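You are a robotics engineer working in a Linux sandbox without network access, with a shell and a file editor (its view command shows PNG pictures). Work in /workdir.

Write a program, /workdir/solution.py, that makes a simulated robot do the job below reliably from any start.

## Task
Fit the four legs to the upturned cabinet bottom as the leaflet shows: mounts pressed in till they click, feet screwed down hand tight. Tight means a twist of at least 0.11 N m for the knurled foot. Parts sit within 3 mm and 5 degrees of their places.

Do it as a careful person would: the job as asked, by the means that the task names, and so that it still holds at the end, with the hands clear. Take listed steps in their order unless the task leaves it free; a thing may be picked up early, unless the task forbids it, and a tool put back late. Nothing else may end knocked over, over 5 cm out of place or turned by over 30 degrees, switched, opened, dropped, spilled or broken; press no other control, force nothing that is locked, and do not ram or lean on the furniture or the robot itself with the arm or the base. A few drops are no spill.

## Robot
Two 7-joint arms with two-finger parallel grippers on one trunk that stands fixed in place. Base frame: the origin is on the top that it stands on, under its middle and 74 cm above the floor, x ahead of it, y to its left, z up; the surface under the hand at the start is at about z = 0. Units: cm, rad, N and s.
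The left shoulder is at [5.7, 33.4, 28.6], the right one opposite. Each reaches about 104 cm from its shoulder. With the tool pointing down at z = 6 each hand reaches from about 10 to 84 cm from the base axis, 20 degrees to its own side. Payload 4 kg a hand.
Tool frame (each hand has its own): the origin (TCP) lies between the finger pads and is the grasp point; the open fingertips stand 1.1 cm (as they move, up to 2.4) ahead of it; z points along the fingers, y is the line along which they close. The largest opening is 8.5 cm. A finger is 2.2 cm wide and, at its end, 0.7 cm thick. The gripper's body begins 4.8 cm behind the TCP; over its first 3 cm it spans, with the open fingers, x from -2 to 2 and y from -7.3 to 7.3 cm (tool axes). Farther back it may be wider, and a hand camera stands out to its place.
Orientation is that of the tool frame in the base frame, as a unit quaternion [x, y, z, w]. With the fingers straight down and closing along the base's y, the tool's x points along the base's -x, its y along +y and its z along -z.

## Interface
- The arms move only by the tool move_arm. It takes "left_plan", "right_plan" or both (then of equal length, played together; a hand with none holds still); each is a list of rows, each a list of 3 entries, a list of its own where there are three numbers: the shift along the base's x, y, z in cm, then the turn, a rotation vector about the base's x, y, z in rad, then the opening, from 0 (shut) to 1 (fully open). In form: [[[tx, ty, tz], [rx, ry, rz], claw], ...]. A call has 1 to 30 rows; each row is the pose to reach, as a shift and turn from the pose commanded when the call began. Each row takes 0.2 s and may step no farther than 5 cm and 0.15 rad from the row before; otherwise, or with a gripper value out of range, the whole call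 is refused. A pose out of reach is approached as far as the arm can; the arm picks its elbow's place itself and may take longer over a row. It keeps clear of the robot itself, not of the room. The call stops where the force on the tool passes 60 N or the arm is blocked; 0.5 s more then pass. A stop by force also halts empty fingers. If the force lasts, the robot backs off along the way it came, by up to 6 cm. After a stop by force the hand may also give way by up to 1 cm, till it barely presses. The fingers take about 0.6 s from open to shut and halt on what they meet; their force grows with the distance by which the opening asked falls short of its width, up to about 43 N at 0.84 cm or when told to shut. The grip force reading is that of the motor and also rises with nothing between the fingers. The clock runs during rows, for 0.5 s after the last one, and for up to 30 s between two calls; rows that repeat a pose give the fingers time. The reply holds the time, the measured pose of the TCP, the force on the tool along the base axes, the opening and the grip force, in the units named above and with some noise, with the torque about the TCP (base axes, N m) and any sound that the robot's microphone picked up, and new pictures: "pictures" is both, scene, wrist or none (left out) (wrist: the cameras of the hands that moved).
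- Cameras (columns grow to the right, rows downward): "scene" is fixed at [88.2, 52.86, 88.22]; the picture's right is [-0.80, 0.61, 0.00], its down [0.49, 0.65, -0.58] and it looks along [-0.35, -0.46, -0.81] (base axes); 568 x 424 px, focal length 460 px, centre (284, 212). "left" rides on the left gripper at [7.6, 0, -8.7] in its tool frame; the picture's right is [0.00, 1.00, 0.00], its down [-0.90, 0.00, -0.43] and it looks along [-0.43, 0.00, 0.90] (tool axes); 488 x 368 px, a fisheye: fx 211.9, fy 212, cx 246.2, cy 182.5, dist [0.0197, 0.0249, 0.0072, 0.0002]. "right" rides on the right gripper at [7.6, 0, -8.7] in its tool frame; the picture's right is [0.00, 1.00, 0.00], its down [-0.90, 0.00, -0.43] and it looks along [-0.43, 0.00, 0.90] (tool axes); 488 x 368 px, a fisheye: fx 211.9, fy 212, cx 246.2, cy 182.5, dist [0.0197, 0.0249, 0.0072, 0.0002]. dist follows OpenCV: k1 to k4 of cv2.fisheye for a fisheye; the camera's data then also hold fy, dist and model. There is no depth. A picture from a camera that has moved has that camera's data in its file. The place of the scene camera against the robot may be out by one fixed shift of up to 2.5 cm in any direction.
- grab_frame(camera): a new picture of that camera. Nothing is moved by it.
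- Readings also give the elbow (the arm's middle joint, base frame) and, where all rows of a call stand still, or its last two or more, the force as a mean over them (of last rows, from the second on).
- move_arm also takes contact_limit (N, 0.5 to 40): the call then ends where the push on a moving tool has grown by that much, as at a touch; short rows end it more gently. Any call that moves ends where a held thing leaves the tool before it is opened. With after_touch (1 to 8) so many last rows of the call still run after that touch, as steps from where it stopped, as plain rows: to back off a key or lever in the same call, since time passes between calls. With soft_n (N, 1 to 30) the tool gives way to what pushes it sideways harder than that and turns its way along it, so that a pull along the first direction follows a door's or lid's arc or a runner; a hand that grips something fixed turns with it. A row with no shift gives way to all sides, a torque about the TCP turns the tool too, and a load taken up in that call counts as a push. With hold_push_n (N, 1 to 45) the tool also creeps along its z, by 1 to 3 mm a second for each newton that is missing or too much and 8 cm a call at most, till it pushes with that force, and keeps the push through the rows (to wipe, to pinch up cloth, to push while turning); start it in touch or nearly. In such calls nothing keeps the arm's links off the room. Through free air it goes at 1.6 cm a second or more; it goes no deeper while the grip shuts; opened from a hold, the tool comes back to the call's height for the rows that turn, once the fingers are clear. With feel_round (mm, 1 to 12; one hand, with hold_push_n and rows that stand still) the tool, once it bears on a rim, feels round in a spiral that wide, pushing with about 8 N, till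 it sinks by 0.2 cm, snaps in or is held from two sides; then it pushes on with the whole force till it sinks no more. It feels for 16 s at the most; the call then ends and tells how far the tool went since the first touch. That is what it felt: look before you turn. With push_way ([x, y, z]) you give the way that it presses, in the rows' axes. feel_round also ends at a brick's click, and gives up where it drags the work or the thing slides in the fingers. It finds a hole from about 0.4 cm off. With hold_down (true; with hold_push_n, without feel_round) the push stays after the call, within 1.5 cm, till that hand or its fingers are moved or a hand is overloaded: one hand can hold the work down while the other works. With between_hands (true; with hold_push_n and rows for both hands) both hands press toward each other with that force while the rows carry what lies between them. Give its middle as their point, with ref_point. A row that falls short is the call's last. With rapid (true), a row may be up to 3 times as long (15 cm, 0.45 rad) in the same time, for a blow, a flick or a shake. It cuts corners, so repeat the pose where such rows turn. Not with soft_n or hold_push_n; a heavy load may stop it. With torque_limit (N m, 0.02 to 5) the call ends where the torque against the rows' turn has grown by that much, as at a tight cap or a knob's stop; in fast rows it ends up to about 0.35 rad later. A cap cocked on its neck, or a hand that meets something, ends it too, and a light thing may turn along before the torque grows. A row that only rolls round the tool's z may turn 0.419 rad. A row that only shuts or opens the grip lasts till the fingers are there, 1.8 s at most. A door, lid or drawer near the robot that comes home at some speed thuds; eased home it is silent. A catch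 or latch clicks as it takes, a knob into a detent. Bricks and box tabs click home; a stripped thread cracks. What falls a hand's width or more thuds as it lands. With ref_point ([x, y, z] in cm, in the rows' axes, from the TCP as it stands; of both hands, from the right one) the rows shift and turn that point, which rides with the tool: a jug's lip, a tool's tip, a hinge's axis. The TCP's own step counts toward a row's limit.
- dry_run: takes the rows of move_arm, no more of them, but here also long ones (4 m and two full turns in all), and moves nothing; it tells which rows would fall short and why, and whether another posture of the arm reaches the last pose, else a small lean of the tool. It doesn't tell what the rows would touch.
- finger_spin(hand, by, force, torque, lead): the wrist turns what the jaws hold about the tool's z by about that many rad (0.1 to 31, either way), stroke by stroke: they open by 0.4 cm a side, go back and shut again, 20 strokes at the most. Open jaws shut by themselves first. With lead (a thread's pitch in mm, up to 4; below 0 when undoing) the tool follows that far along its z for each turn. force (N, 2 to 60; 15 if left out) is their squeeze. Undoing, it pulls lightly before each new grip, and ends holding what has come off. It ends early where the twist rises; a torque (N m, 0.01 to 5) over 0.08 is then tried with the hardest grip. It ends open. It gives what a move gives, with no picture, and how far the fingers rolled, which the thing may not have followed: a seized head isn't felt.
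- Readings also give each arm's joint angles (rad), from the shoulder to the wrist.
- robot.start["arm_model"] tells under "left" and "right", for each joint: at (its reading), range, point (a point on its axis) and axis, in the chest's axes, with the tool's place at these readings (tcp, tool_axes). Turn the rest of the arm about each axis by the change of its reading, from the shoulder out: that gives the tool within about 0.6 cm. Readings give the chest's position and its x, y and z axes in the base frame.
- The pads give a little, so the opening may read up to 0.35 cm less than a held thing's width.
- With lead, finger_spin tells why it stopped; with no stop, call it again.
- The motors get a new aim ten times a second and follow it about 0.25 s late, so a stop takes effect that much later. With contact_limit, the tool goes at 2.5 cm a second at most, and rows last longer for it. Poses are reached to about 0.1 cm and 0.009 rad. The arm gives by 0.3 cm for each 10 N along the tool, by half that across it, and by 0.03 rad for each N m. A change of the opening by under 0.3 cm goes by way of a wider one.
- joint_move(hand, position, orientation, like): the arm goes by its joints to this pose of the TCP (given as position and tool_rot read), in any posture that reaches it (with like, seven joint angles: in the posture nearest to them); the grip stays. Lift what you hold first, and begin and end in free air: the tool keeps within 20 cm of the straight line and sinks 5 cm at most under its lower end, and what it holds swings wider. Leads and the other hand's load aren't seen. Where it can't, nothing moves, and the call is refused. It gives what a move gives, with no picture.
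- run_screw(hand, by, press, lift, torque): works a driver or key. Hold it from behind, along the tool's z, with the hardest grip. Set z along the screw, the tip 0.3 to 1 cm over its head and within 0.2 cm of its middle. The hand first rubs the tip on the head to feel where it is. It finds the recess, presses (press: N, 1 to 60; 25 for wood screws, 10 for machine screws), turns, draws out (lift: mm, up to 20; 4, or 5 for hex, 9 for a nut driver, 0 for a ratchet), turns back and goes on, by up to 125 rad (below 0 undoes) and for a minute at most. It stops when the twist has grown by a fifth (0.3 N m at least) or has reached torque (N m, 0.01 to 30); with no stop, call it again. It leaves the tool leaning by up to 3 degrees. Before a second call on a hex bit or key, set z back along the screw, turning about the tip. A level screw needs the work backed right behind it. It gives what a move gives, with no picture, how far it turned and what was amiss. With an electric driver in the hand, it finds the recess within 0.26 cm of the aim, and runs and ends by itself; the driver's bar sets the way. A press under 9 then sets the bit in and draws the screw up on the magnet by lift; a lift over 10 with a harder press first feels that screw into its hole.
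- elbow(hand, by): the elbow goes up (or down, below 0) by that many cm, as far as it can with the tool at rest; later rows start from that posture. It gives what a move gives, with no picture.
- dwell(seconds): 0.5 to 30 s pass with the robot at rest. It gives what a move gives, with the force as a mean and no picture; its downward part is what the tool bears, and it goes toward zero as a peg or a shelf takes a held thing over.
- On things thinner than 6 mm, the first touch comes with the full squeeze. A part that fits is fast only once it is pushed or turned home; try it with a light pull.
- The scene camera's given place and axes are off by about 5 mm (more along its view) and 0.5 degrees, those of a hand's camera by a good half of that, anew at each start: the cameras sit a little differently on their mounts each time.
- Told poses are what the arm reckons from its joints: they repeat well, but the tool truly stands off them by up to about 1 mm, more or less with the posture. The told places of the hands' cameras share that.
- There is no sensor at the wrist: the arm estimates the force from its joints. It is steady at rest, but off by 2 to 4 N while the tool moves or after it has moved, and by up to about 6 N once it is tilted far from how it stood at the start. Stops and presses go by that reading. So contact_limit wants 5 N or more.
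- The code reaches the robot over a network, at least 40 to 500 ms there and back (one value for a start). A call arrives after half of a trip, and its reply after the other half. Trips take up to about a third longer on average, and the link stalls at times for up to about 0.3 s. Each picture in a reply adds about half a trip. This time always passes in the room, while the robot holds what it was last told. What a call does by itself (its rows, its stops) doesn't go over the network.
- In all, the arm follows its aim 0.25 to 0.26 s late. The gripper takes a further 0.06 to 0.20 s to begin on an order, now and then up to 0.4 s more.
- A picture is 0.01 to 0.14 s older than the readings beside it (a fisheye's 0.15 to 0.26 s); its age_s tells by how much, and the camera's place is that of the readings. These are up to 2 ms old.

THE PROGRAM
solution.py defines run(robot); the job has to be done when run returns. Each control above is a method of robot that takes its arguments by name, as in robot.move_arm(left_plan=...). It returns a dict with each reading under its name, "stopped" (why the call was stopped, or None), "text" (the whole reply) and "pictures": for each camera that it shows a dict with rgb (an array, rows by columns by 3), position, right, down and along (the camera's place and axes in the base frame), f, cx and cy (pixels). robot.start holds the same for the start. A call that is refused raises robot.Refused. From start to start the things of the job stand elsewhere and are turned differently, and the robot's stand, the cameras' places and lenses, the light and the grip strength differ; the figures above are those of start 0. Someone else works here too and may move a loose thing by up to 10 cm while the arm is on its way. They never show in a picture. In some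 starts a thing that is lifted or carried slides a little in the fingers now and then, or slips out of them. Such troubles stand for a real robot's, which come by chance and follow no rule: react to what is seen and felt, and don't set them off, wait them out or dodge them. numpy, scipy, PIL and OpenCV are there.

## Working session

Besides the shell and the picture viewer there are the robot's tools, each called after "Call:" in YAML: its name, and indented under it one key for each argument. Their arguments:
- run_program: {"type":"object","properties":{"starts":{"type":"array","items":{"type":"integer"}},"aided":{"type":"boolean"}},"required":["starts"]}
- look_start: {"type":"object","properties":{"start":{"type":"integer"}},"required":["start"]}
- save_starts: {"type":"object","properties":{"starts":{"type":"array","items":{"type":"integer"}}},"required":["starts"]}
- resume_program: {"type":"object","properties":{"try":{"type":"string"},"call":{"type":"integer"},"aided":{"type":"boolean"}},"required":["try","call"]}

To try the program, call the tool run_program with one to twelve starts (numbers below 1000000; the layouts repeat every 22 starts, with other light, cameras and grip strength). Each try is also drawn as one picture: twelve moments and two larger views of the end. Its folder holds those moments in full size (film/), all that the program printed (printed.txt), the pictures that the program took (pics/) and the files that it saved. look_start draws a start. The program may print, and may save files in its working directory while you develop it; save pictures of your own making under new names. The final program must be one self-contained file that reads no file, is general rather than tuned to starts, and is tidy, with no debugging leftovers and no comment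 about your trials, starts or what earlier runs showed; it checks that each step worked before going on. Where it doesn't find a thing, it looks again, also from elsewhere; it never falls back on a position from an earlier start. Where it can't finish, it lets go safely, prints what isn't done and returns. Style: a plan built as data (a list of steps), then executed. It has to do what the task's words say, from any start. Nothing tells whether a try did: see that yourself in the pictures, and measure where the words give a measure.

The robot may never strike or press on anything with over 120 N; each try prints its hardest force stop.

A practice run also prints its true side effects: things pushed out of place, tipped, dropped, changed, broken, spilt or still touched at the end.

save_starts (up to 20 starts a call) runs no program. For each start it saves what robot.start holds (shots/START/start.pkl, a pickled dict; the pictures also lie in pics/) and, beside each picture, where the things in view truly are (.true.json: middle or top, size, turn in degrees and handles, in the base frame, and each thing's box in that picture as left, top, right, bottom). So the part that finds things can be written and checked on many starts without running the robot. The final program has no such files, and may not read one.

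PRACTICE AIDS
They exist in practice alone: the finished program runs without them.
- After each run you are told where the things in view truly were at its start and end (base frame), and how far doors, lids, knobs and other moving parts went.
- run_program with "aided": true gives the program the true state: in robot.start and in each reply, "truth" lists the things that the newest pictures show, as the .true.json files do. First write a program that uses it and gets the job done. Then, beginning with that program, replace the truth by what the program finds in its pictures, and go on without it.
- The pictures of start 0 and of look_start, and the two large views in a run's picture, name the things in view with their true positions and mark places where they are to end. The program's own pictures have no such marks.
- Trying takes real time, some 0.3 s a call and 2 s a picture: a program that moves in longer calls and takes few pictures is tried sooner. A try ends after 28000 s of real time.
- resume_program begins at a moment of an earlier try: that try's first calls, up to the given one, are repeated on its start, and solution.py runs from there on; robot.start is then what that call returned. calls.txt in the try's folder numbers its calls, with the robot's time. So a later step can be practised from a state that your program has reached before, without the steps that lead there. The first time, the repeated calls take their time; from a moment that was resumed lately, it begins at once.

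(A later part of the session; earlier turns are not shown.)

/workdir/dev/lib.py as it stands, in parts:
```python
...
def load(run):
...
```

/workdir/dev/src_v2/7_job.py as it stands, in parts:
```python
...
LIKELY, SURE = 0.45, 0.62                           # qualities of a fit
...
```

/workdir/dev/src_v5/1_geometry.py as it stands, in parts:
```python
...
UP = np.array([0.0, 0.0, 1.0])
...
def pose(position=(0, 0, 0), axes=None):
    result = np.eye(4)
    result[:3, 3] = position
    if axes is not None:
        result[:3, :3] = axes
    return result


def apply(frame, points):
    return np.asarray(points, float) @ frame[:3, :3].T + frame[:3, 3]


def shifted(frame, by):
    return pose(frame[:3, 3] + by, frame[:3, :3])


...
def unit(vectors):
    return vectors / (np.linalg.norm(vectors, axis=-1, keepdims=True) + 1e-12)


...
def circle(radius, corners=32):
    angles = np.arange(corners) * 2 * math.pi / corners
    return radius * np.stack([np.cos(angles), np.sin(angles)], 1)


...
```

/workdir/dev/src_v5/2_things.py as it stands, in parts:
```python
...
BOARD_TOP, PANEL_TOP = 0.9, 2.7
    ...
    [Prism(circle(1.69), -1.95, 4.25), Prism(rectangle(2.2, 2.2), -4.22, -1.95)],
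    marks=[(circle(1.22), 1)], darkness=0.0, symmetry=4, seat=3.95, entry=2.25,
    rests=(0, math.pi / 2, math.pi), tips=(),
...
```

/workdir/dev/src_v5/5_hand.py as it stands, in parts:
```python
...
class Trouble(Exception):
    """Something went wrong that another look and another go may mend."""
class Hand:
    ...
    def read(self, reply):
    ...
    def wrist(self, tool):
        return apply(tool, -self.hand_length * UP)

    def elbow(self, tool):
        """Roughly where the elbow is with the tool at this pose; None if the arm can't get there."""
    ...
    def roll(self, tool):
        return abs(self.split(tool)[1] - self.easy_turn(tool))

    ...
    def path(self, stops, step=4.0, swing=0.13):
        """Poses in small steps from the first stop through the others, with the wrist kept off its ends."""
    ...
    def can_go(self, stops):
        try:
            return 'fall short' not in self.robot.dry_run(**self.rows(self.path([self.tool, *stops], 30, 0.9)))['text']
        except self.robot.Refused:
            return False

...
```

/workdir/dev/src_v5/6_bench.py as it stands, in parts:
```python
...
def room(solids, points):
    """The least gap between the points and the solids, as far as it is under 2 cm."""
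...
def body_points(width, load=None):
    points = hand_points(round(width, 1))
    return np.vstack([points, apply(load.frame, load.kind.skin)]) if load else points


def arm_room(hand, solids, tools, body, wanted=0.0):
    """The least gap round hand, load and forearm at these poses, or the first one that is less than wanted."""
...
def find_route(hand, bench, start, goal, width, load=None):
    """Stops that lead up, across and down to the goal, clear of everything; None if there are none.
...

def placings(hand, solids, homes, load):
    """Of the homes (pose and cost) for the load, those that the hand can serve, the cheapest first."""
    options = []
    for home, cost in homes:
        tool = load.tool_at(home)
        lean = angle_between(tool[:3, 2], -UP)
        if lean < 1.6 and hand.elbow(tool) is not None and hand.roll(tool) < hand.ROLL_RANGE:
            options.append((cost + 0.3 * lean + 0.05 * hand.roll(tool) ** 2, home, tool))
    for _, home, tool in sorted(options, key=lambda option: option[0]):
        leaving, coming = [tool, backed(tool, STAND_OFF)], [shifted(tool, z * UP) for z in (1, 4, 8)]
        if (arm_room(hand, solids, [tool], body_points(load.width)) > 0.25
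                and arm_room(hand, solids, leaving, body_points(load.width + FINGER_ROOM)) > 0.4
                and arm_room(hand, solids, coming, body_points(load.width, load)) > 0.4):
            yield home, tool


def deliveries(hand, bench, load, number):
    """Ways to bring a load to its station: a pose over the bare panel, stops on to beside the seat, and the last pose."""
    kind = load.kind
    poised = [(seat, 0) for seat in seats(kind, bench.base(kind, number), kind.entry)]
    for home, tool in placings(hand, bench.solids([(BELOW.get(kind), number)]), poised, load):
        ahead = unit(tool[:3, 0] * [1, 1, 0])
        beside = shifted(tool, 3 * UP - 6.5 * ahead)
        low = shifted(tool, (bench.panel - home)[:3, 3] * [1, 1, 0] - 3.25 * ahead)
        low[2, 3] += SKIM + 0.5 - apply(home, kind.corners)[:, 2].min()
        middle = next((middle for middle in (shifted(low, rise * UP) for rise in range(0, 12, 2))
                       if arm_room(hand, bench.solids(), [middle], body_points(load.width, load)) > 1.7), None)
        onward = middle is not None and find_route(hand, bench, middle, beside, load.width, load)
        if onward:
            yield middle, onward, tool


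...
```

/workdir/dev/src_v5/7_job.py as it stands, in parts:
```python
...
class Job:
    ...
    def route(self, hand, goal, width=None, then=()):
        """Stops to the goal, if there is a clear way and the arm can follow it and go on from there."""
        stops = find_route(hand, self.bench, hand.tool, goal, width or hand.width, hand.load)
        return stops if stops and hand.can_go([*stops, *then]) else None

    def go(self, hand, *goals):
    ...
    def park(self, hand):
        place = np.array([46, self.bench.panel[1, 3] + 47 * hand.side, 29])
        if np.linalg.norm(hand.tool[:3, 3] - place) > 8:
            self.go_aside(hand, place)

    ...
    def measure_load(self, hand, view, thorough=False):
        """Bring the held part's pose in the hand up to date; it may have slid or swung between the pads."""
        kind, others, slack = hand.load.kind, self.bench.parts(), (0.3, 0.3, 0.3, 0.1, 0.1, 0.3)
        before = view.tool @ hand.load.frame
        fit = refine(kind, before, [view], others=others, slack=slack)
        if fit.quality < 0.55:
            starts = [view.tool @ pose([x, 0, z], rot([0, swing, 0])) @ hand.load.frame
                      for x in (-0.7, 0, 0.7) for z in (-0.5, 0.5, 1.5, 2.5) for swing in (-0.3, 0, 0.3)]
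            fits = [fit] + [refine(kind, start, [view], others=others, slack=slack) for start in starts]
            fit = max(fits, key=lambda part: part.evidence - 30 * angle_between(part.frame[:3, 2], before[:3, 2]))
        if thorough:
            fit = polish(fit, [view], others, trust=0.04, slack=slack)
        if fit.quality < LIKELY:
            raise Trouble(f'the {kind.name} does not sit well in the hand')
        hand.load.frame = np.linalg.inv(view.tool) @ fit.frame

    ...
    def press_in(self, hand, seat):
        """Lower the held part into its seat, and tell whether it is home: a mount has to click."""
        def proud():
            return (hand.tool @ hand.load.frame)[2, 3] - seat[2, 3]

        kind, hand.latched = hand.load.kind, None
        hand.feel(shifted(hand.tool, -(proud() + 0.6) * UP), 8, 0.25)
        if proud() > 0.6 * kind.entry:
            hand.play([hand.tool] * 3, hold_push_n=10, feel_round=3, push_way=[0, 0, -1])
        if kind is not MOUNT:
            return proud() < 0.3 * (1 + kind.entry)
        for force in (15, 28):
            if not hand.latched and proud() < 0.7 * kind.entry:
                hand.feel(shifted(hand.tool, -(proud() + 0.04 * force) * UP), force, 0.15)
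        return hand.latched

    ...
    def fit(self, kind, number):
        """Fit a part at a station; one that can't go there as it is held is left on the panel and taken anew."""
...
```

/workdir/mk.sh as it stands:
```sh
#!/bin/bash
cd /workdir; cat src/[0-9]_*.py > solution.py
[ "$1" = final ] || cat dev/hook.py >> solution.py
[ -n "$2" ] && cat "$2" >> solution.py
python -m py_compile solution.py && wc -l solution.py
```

```bash
cd /workdir; python - <<'EOF'
import re
def sub(f, a, b):
    s = open(f).read(); assert s.count(a) == 1, (f, a, s.count(a)); open(f, 'w').write(s.replace(a, b))
sub('src/2_things.py', "marks=[(circle(1.22), 1)], darkness=0.0,", "marks=[(circle(1.22), 1)], darkness=0.2,")
sub('src/7_job.py', """        if fit.quality < LIKELY:
            raise Trouble(f'the {kind.name} does not sit""", """        if fit.quality < 0.4:
            raise Trouble(f'the {kind.name} does not sit""")
sub('src/7_job.py', "        if proud() > 0.6 * kind.entry:\n", "        if proud() > 0.6 * kind.entry and not hand.latched:\n")
sub('src/7_job.py', """        stops = find_route(hand, self.bench, hand.tool, goal, width or hand.width, hand.load)
        return stops if stops and hand.can_go([*stops, *then]) else None
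""", """        width = width or hand.width
        for lead in ([], *drawings_in(hand, self.bench, width)):
            stops = find_route(hand, self.bench, [hand.tool, *lead][-1], goal, width, hand.load)
            if stops and hand.can_go([*lead, *stops, *then]):
                return lead + stops
        return None
""")
sub('src/6_bench.py', """def placings(""", '''def drawings_in(hand, bench, width):
    """First stops by which an outstretched arm, which can't rise where it is, comes nearer to its shoulder."""
    inward = hand.shoulder - hand.wrist(hand.tool)
    if np.linalg.norm(inward) < hand.upper_arm + hand.forearm - 8:
        return []
    body, solids = body_points(width, hand.load), bench.solids()
    leads = [[shifted(hand.tool, rise * UP), shifted(hand.tool, rise * UP + way * unit(inward * [1, 1, 0]))]
             for way in (8, 14) for rise in (0.5, 2, 4)]
    clear = [lead for lead in leads if arm_room(hand, solids, hand.path(lead, 2.0), body) > 0.8]
    return clear[::max(1, len(clear) - 1)]


def placings(''')
sub('src/6_bench.py', """        onward = middle is not None and find_route(hand, bench, middle, beside, load.width, load)
        if onward:
            yield middle, onward, tool
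""", """        if middle is not None and max(hand.roll(middle), hand.roll(beside)) < hand.ROLL_RANGE:
            onward = find_route(hand, bench, middle, beside, load.width, load)
            if onward:
                yield middle, onward, tool
""")
EOF
cat dev/t5.py | head -50; cat dev/t16.py
```

```text
exec(open('/workdir/dev/off.py').read())
import re, collections
def bench_of(run, vi=-1, n=12):
    V = pickle.load(open(run + '/views.pkl', 'rb'))
    line = [l for l in open(run + '/log.txt') if 'STOCK' in l][0]
    p = [float(x) for x in re.search(r'panel \[([^\]]*)\]', line).group(1).split()]
    l = [float(x) for x in re.search(r'leaflet \[([^\]]*)\]', line).group(1).split()]
    job = Job(Fake(n)); b = job.bench
    b.panel = pose(p); b.board = shifted(b.panel, -PANEL_TOP * UP); b.leaflet = pose([*l, 0])
    for k, f in V[vi]['parts']:
        st = [i for i in range(4) if np.linalg.norm((b.station(i) - f)[:2, 3]) < 1]
        if st: b.fitted[KIND[k], st[0]] = np.linalg.inv(b.panel) @ f
        else: b.loose.append(Part(KIND[k], f, 0.9))
    return job, b
if __name__ == '__main__':
  for run in ('runs/016_start106', 'runs/016_start112', 'runs/016_start113'):
    job, b = bench_of(run)
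    part = [p for p in b.loose if tilt(p.frame) > 0.8][0]
    print(run, part.kind.name, part.frame[:3, 3], part.frame[:3, 2], b.leaflet[:2, 3], len(b.fitted))
    h = job.hand_for(part.frame[:3, 3]); around = b.solids([part])
    why = collections.Counter()
    for grip, pitch, cost in grips(part.kind):
        tool = part.frame @ grip
        lean = angle_between(tool[:3, 2], -UP)
        if lean < 1.15 and abs(tool[2, 1]) < 0.65:
            g1 = arm_room(h, around, [backed(tool, back) for back in (0, 2.5, STAND_OFF)], body_points(part.kind.width + FINGER_ROOM))
            g2 = arm_room(h, around, [shifted(tool, z * UP) for z in (0, 3, 7, 11)], body_points(part.kind.width))
            ok = None
            if g1 > .2 and g2 > .2 and h.off_middle(tool) < 2.7: ok = any(placings(h, around, b.stands(part.kind, 0.1), Part(part.kind, np.linalg.inv(grip))))
            why[round(np.degrees(pitch)), 'reach' if min(g1, g2) < -8 else 'hit' if min(g1, g2) < .2 else 'turn' if h.off_middle(tool) > 2.7 else ok] += 1
    print(sorted(why.items(), key=str))
__name__ = 'x'
exec(open('/workdir/dev/t5.py').read())
for run in sys.argv[1:]:
    L = pickle.load(open(run + '/views.pkl', 'rb')); job, b = bench_of(run, next(i for i, l in enumerate(L) if len(l['parts']) >= 11))
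    print(run, b.panel[:2, 3], len(b.loose))
    for kind in KINDS:
        for number in range(4):
            t = time.time()
            parts = sorted([p for p in b.loose if p.kind is kind], key=lambda p: distance(p.frame, b.station(number)))
            if not parts: continue
            part = parts[0]
            h, hold, stands = next(hold_plans(job.hands, b, part, number))
            t1 = time.time() - t
            b.loose.remove(part)
            start = shifted(hold.tool_at(part.frame), 4 * UP)
            if stands is None:
                for m, onward, tool in deliveries(h, b, hold, number):
                    stops = find_route(h, b, start, m, hold.width, hold)
                    if stops: break
                else: print('NOCARRY'); continue
                show = lambda S: [np.round([*(s @ hold.frame)[:2, 3], apply(s @ hold.frame, kind.corners)[:, 2].min()], 1).tolist() for s in S]
                print('  ', kind.name, number, h.name, 'pitch %.0f' % np.degrees(math.asin(-hold.frame[0, 2])), 't %.1f %.1f' % (t1, time.time() - t - t1), show([start, *stops]), '|', show(onward))
            else: print('  ', kind.name, 'stand')
            b.fitted[kind, number] = np.linalg.inv(b.panel) @ seats(kind, b.base(kind, number), -THREAD_LENGTH * (kind is FOOT))[0]
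```

```bash
cd /workdir; python - <<'EOF'
def sub(f, a, b):
    s = open(f).read(); assert s.count(a) == 1, (f, a, s.count(a)); open(f, 'w').write(s.replace(a, b))
sub('src/6_bench.py', "    clear = [lead for lead in leads if arm_room(hand, solids, hand.path(lead, 2.0), body) > 0.8]\n",
 "    clear = [lead for lead in leads if all(room(solids, apply(tool, body)) > 0.8 for tool in hand.path(lead, 2.0))]\n")
EOF
cat dev/x2.py; cat > dev/x4.py <<'EOF'

import pickle
def run(robot):
    job = Job(robot); b = job.bench
    b.panel = pose([53, -2, 2.7]); b.board = shifted(b.panel, -PANEL_TOP * UP)
    h = job.hands[1]; h.claw = 5 / 8.5
    print(h.tool[:3, 3], h.joints, np.linalg.norm(h.shoulder - h.wrist(h.tool)), h.upper_arm + h.forearm, h.elbow(h.tool))
    print([[s[:3, 3].round(1).tolist() for s in l] for l in drawings_in(h, b, 5)])
    job.park(h)
    print(h.tool[:3, 3], h.joints)
EOF
./mk.sh final dev/x4.py; (OMP_NUM_THREADS=1 N=3 timeout 500 python dev/t17.py runs/028_start232 runs/028_start229 runs/028_start22 runs/028_start11 > /tmp/t17.txt 2>&1 &) 
```

```text
def run(robot):
    job = Job(robot); hand = job.hands[0]
    def tr():
        hand.play([hand.tool], pictures='wrist')
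        T = hand.reply['truth']; p = hand.tool[:2, 3]
        a = [min([t for t in T if t['name'] == n], key=lambda t: np.linalg.norm(np.array(t['centre'][:2]) - p)) for n in ('knurled foot', 'cabinet leg', 'leg mount')]
        return [t['yaw'] for t in a], a[2]['centre'][2]
    hand.claw = hand.width / 8.5
    print('open', tr())
    for k in range(40):
        hand.set_fingers(0)
        before = heading(hand.tool)
        s = hand.play([rolled(hand.tool, 0.033 * min(1, row / 6)) for row in range(1, 10)])
        turn, loaded = wrap(before - heading(hand.tool)), hand.twist
        hand.set_fingers(hand.width + 1)
        print(k, bool(s), '%.3f %.2f' % (turn, loaded - hand.twist), hand.latched, tr(), hand.reply['clock'])
1532 solution.py
```

Call:
resume_program:
  try: "runs/028_start112"
  call: 228
  aided: true

```text
start 112: the program ran to its end; ended at 396 s after 3 calls; force stops 0; side effects: none; picture: runs/029_start112/film.png
truly, at the start (base frame, cm): cabinet leg middle [68.9, 19.8, 5.2], turned -109.0 degrees; cabinet leg middle [68.5, 34.6, 5.2], turned 92.0 degrees; cabinet leg middle [28.4, 31.8, 1.6], turned 80.0 degrees; cabinet leg middle [42.5, 39.3, 5.2], turned 150.0 degrees; leg mount middle [71.3, -11.0, 2.0], turned -89.0 degrees; leg mount middle [66.2, -36.7, 3.1], turned -54.0 degrees; leg mount middle [50.9, -27.0, 3.1], turned 180.0 degrees; leg mount middle [48.8, -35.8, 3.1], turned -70.0 degrees; knurled foot middle [40.5, -27.0, 3.1], turned 90.0 degrees; knurled foot middle [37.1, -36.6, 3.0], turned -152.0 degrees; knurled foot middle [58.6, 31.7, 2.9], turned -83.0 degrees; knurled foot middle [46.8, 28.0, 3.0], turned 33.0 degrees; leg leaflet middle [24.7, -3.7, 13.3], turned 90.0 degrees; cabinet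 bottom panel middle [53.0, -2.0, 1.8], turned 90.0 degrees; leg job board middle [53.5, -2.0, 1.9], turned 90.0 degrees
truly, at the end (base frame, cm): cabinet leg middle [62.1, -13.2, 7.5], turned -90.0 degrees; cabinet leg middle [62.2, 9.1, 7.5], turned 90.0 degrees; cabinet leg middle [52.7, -10.1, 4.4], turned 0.0 degrees; cabinet leg middle [42.5, 39.3, 5.2], turned 150.0 degrees; leg mount middle [62.1, -13.2, 3.5], turned -90.0 degrees; leg mount middle [43.8, 9.2, 3.5], turned -90.0 degrees; leg mount middle [62.2, 9.2, 3.5], turned 90.0 degrees; leg mount middle [43.7, -13.2, 3.5], turned -90.0 degrees; knurled foot middle [40.5, -27.0, 3.1], turned 90.0 degrees; knurled foot middle [37.1, -36.6, 3.0], turned -152.0 degrees; knurled foot middle [58.6, 31.7, 2.9], turned -83.0 degrees; knurled foot middle [46.8, 28.0, 3.0], turned 32.0 degrees; crew t-shirt middle [41.9, -61.7, 4.6], its own corners (two of the hem, then the upper outer ends) [[28.6, -62.1, 0.6], [42.7, -60.2, 0.5], [32.4, -71.9, 0.8], [33.9, -56.2, 0.5]], the middle of its top edge [55.2, -64.9, 1.3], 14% lying open; washing tray middle [28.0, -63.5, 2.5], turned 90.0 degrees; crew t-shirt middle [14.1, -65.3, 4.6], its own corners (two of the hem, then the upper outer ends) [[27.3, -65.0, 0.6], [13.3, -66.8, 0.5], [23.6, -55.1, 0.8], [22.1, -70.9, 0.5]], the middle of its top edge [0.8, -62.1, 1.3], 14% lying open
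[ 52.98 -10.42  17.32] [0.796, 1.075, -0.08, 0.531, 0.215, 1.688, 0.742] 71.35830494335478 73.52321766165943 [31.439024    6.19866617 47.99095832]
[[[53.0, -10.4, 17.8], [47.5, -4.6, 17.8]], [[53.0, -10.4, 21.3], [43.4, -0.2, 21.3]]]
[46.05 45.   28.98] [0.0, 0.291, 0.401, 1.588, -0.126, 1.292, 0.443]
```

```bash
cd /workdir; sleep 120; cat /tmp/t17.txt | cut -c1-300; OMP_NUM_THREADS=1 timeout 400 python dev/t16.py runs/028_start22 runs/028_start11 runs/028_start232 | grep -E "runs|leg" | cut -c1-260
```

```text
028_start232 STOCK 1 24 t 29 found 12 spots 15 [[30.0, -53.0], [50.0, -53.0], [18.0, -50.0], [52.0, -53.0]] []
028_start232 closer 30 33 t 1 found 1 spots 0 [] []
028_start232 closer 45 48 t 1 found 1 spots 0 [] []
028_start229 STOCK 1 24 t 30 found 12 spots 15 [[31.0, -48.0], [19.0, -45.0], [15.0, 45.0], [75.0, 41.0]] []
028_start229 STOCK 47 62 t 28 found 6 spots 19 [[31.0, -48.0], [19.0, -45.0], [15.0, 45.0], [51.0, -48.0]] []
028_start22 STOCK 1 24 t 33 found 12 spots 16 [[30.0, -43.0], [53.0, -43.0], [17.0, -40.0], [15.0, 49.0]] []
028_start22 closer 39 42 t 1 found 1 spots 0 [] []
028_start22 STOCK 73 88 t 25 found 2 spots 20 [[30.0, -43.0], [52.0, -43.0], [17.0, -39.0], [55.0, -43.0]] []
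028_start11 STOCK 1 24 t 33 found 12 spots 16 [[17.0, -40.0], [15.0, 50.0], [66.0, -36.0], [31.0, -43.0]] []
028_start11 closer 39 42 t 1 found 1 spots 0 [] []
028_start11 STOCK 57 72 t 26 found 5 spots 20 [[17.0, -39.0], [15.0, 49.0], [62.0, -11.0], [62.0, 17.0]] []
runs/028_start22 [53.02  3.08] 12
   leg 0 left pitch -8 t 1.3 0.0 [[68.6, 23.8, 4.8], [68.6, 23.8, 5.7], [53.2, 23.8, 5.7], [49.9, 3.9, 5.7]] | [[49.9, 3.9, 8.4], [55.9, -6.4, 8.4]]
   leg 1 left pitch 0 t 0.1 0.0 [[63.3, 30.8, 4.8], [63.3, 30.8, 5.7], [49.9, 3.9, 5.7]] | [[49.9, 3.9, 8.4], [55.9, 16.0, 8.4]]
   leg 2 left pitch 0 t 0.1 0.1 [[37.4, 31.1, 4.9], [37.4, 31.1, 5.7], [53.0, 31.1, 5.7], [52.2, 6.2, 5.7]] | [[52.2, 6.2, 8.4], [42.1, -1.8, 8.4]]
   leg 3 left pitch 0 t 0.1 0.1 [[47.1, 46.5, 4.8], [47.1, 46.5, 5.7], [42.1, 46.5, 5.7], [52.2, 6.2, 5.7]] | [[52.2, 6.2, 8.4], [42.1, 20.6, 8.4]]
runs/028_start11 [53.07  2.89] 12
   leg 0 left pitch -8 t 0.4 0.1 [[69.8, 33.5, 4.9], [69.8, 33.5, 5.7], [53.3, 33.5, 5.7], [49.9, 3.7, 5.7]] | [[49.9, 3.7, 8.4], [56.0, -6.6, 8.4]]
   leg 1 left pitch 0 t 0.1 0.0 [[45.9, 31.4, 4.9], [45.9, 31.4, 5.7], [53.1, 31.4, 5.7], [49.9, 3.7, 5.7]] | [[49.9, 3.7, 8.4], [56.0, 15.8, 8.4]]
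   leg 2 left pitch 0 t 0.1 0.0 [[58.7, 40.3, 4.9], [58.7, 40.3, 5.7], [53.9, 6.0, 5.7]] | [[53.9, 6.0, 8.4], [45.6, -2.0, 8.4]]
   leg 3 left pitch 0 t 0.1 0.0 [[59.9, 46.2, 4.9], [59.9, 46.2, 5.7], [49.9, 3.7, 5.7]] | [[49.9, 3.7, 8.4], [37.6, 15.8, 8.4]]
runs/028_start232 [53.06 -6.91] 12
   leg 0 left pitch 24 t 0.6 0.1 [[69.3, 16.5, 4.9], [69.3, 16.5, 5.7], [53.1, 16.5, 5.7], [56.2, -7.8, 5.7]] | [[56.2, -7.8, 8.4], [68.5, -19.8, 8.4]]
   leg 1 left pitch 0 t 0.1 0.0 [[63.2, 31.9, 4.9], [63.2, 31.9, 5.7], [50.8, -4.6, 5.7]] | [[50.8, -4.6, 8.4], [57.7, 8.9, 8.4]]
   leg 2 left pitch -0 t 0.1 0.0 [[37.6, 30.7, 4.8], [37.6, 30.7, 5.7], [53.9, -3.8, 5.7]] | [[53.9, -3.8, 8.4], [45.5, -11.8, 8.4]]
   leg 3 left pitch 0 t 0.1 0.0 [[43.2, 35.8, 4.8], [43.2, 35.8, 5.7], [52.2, -3.8, 5.7]] | [[52.2, -3.8, 8.4], [42.2, 10.6, 8.4]]
```

```bash
cd /workdir; ./mk.sh
```

```text
1619 solution.py
```

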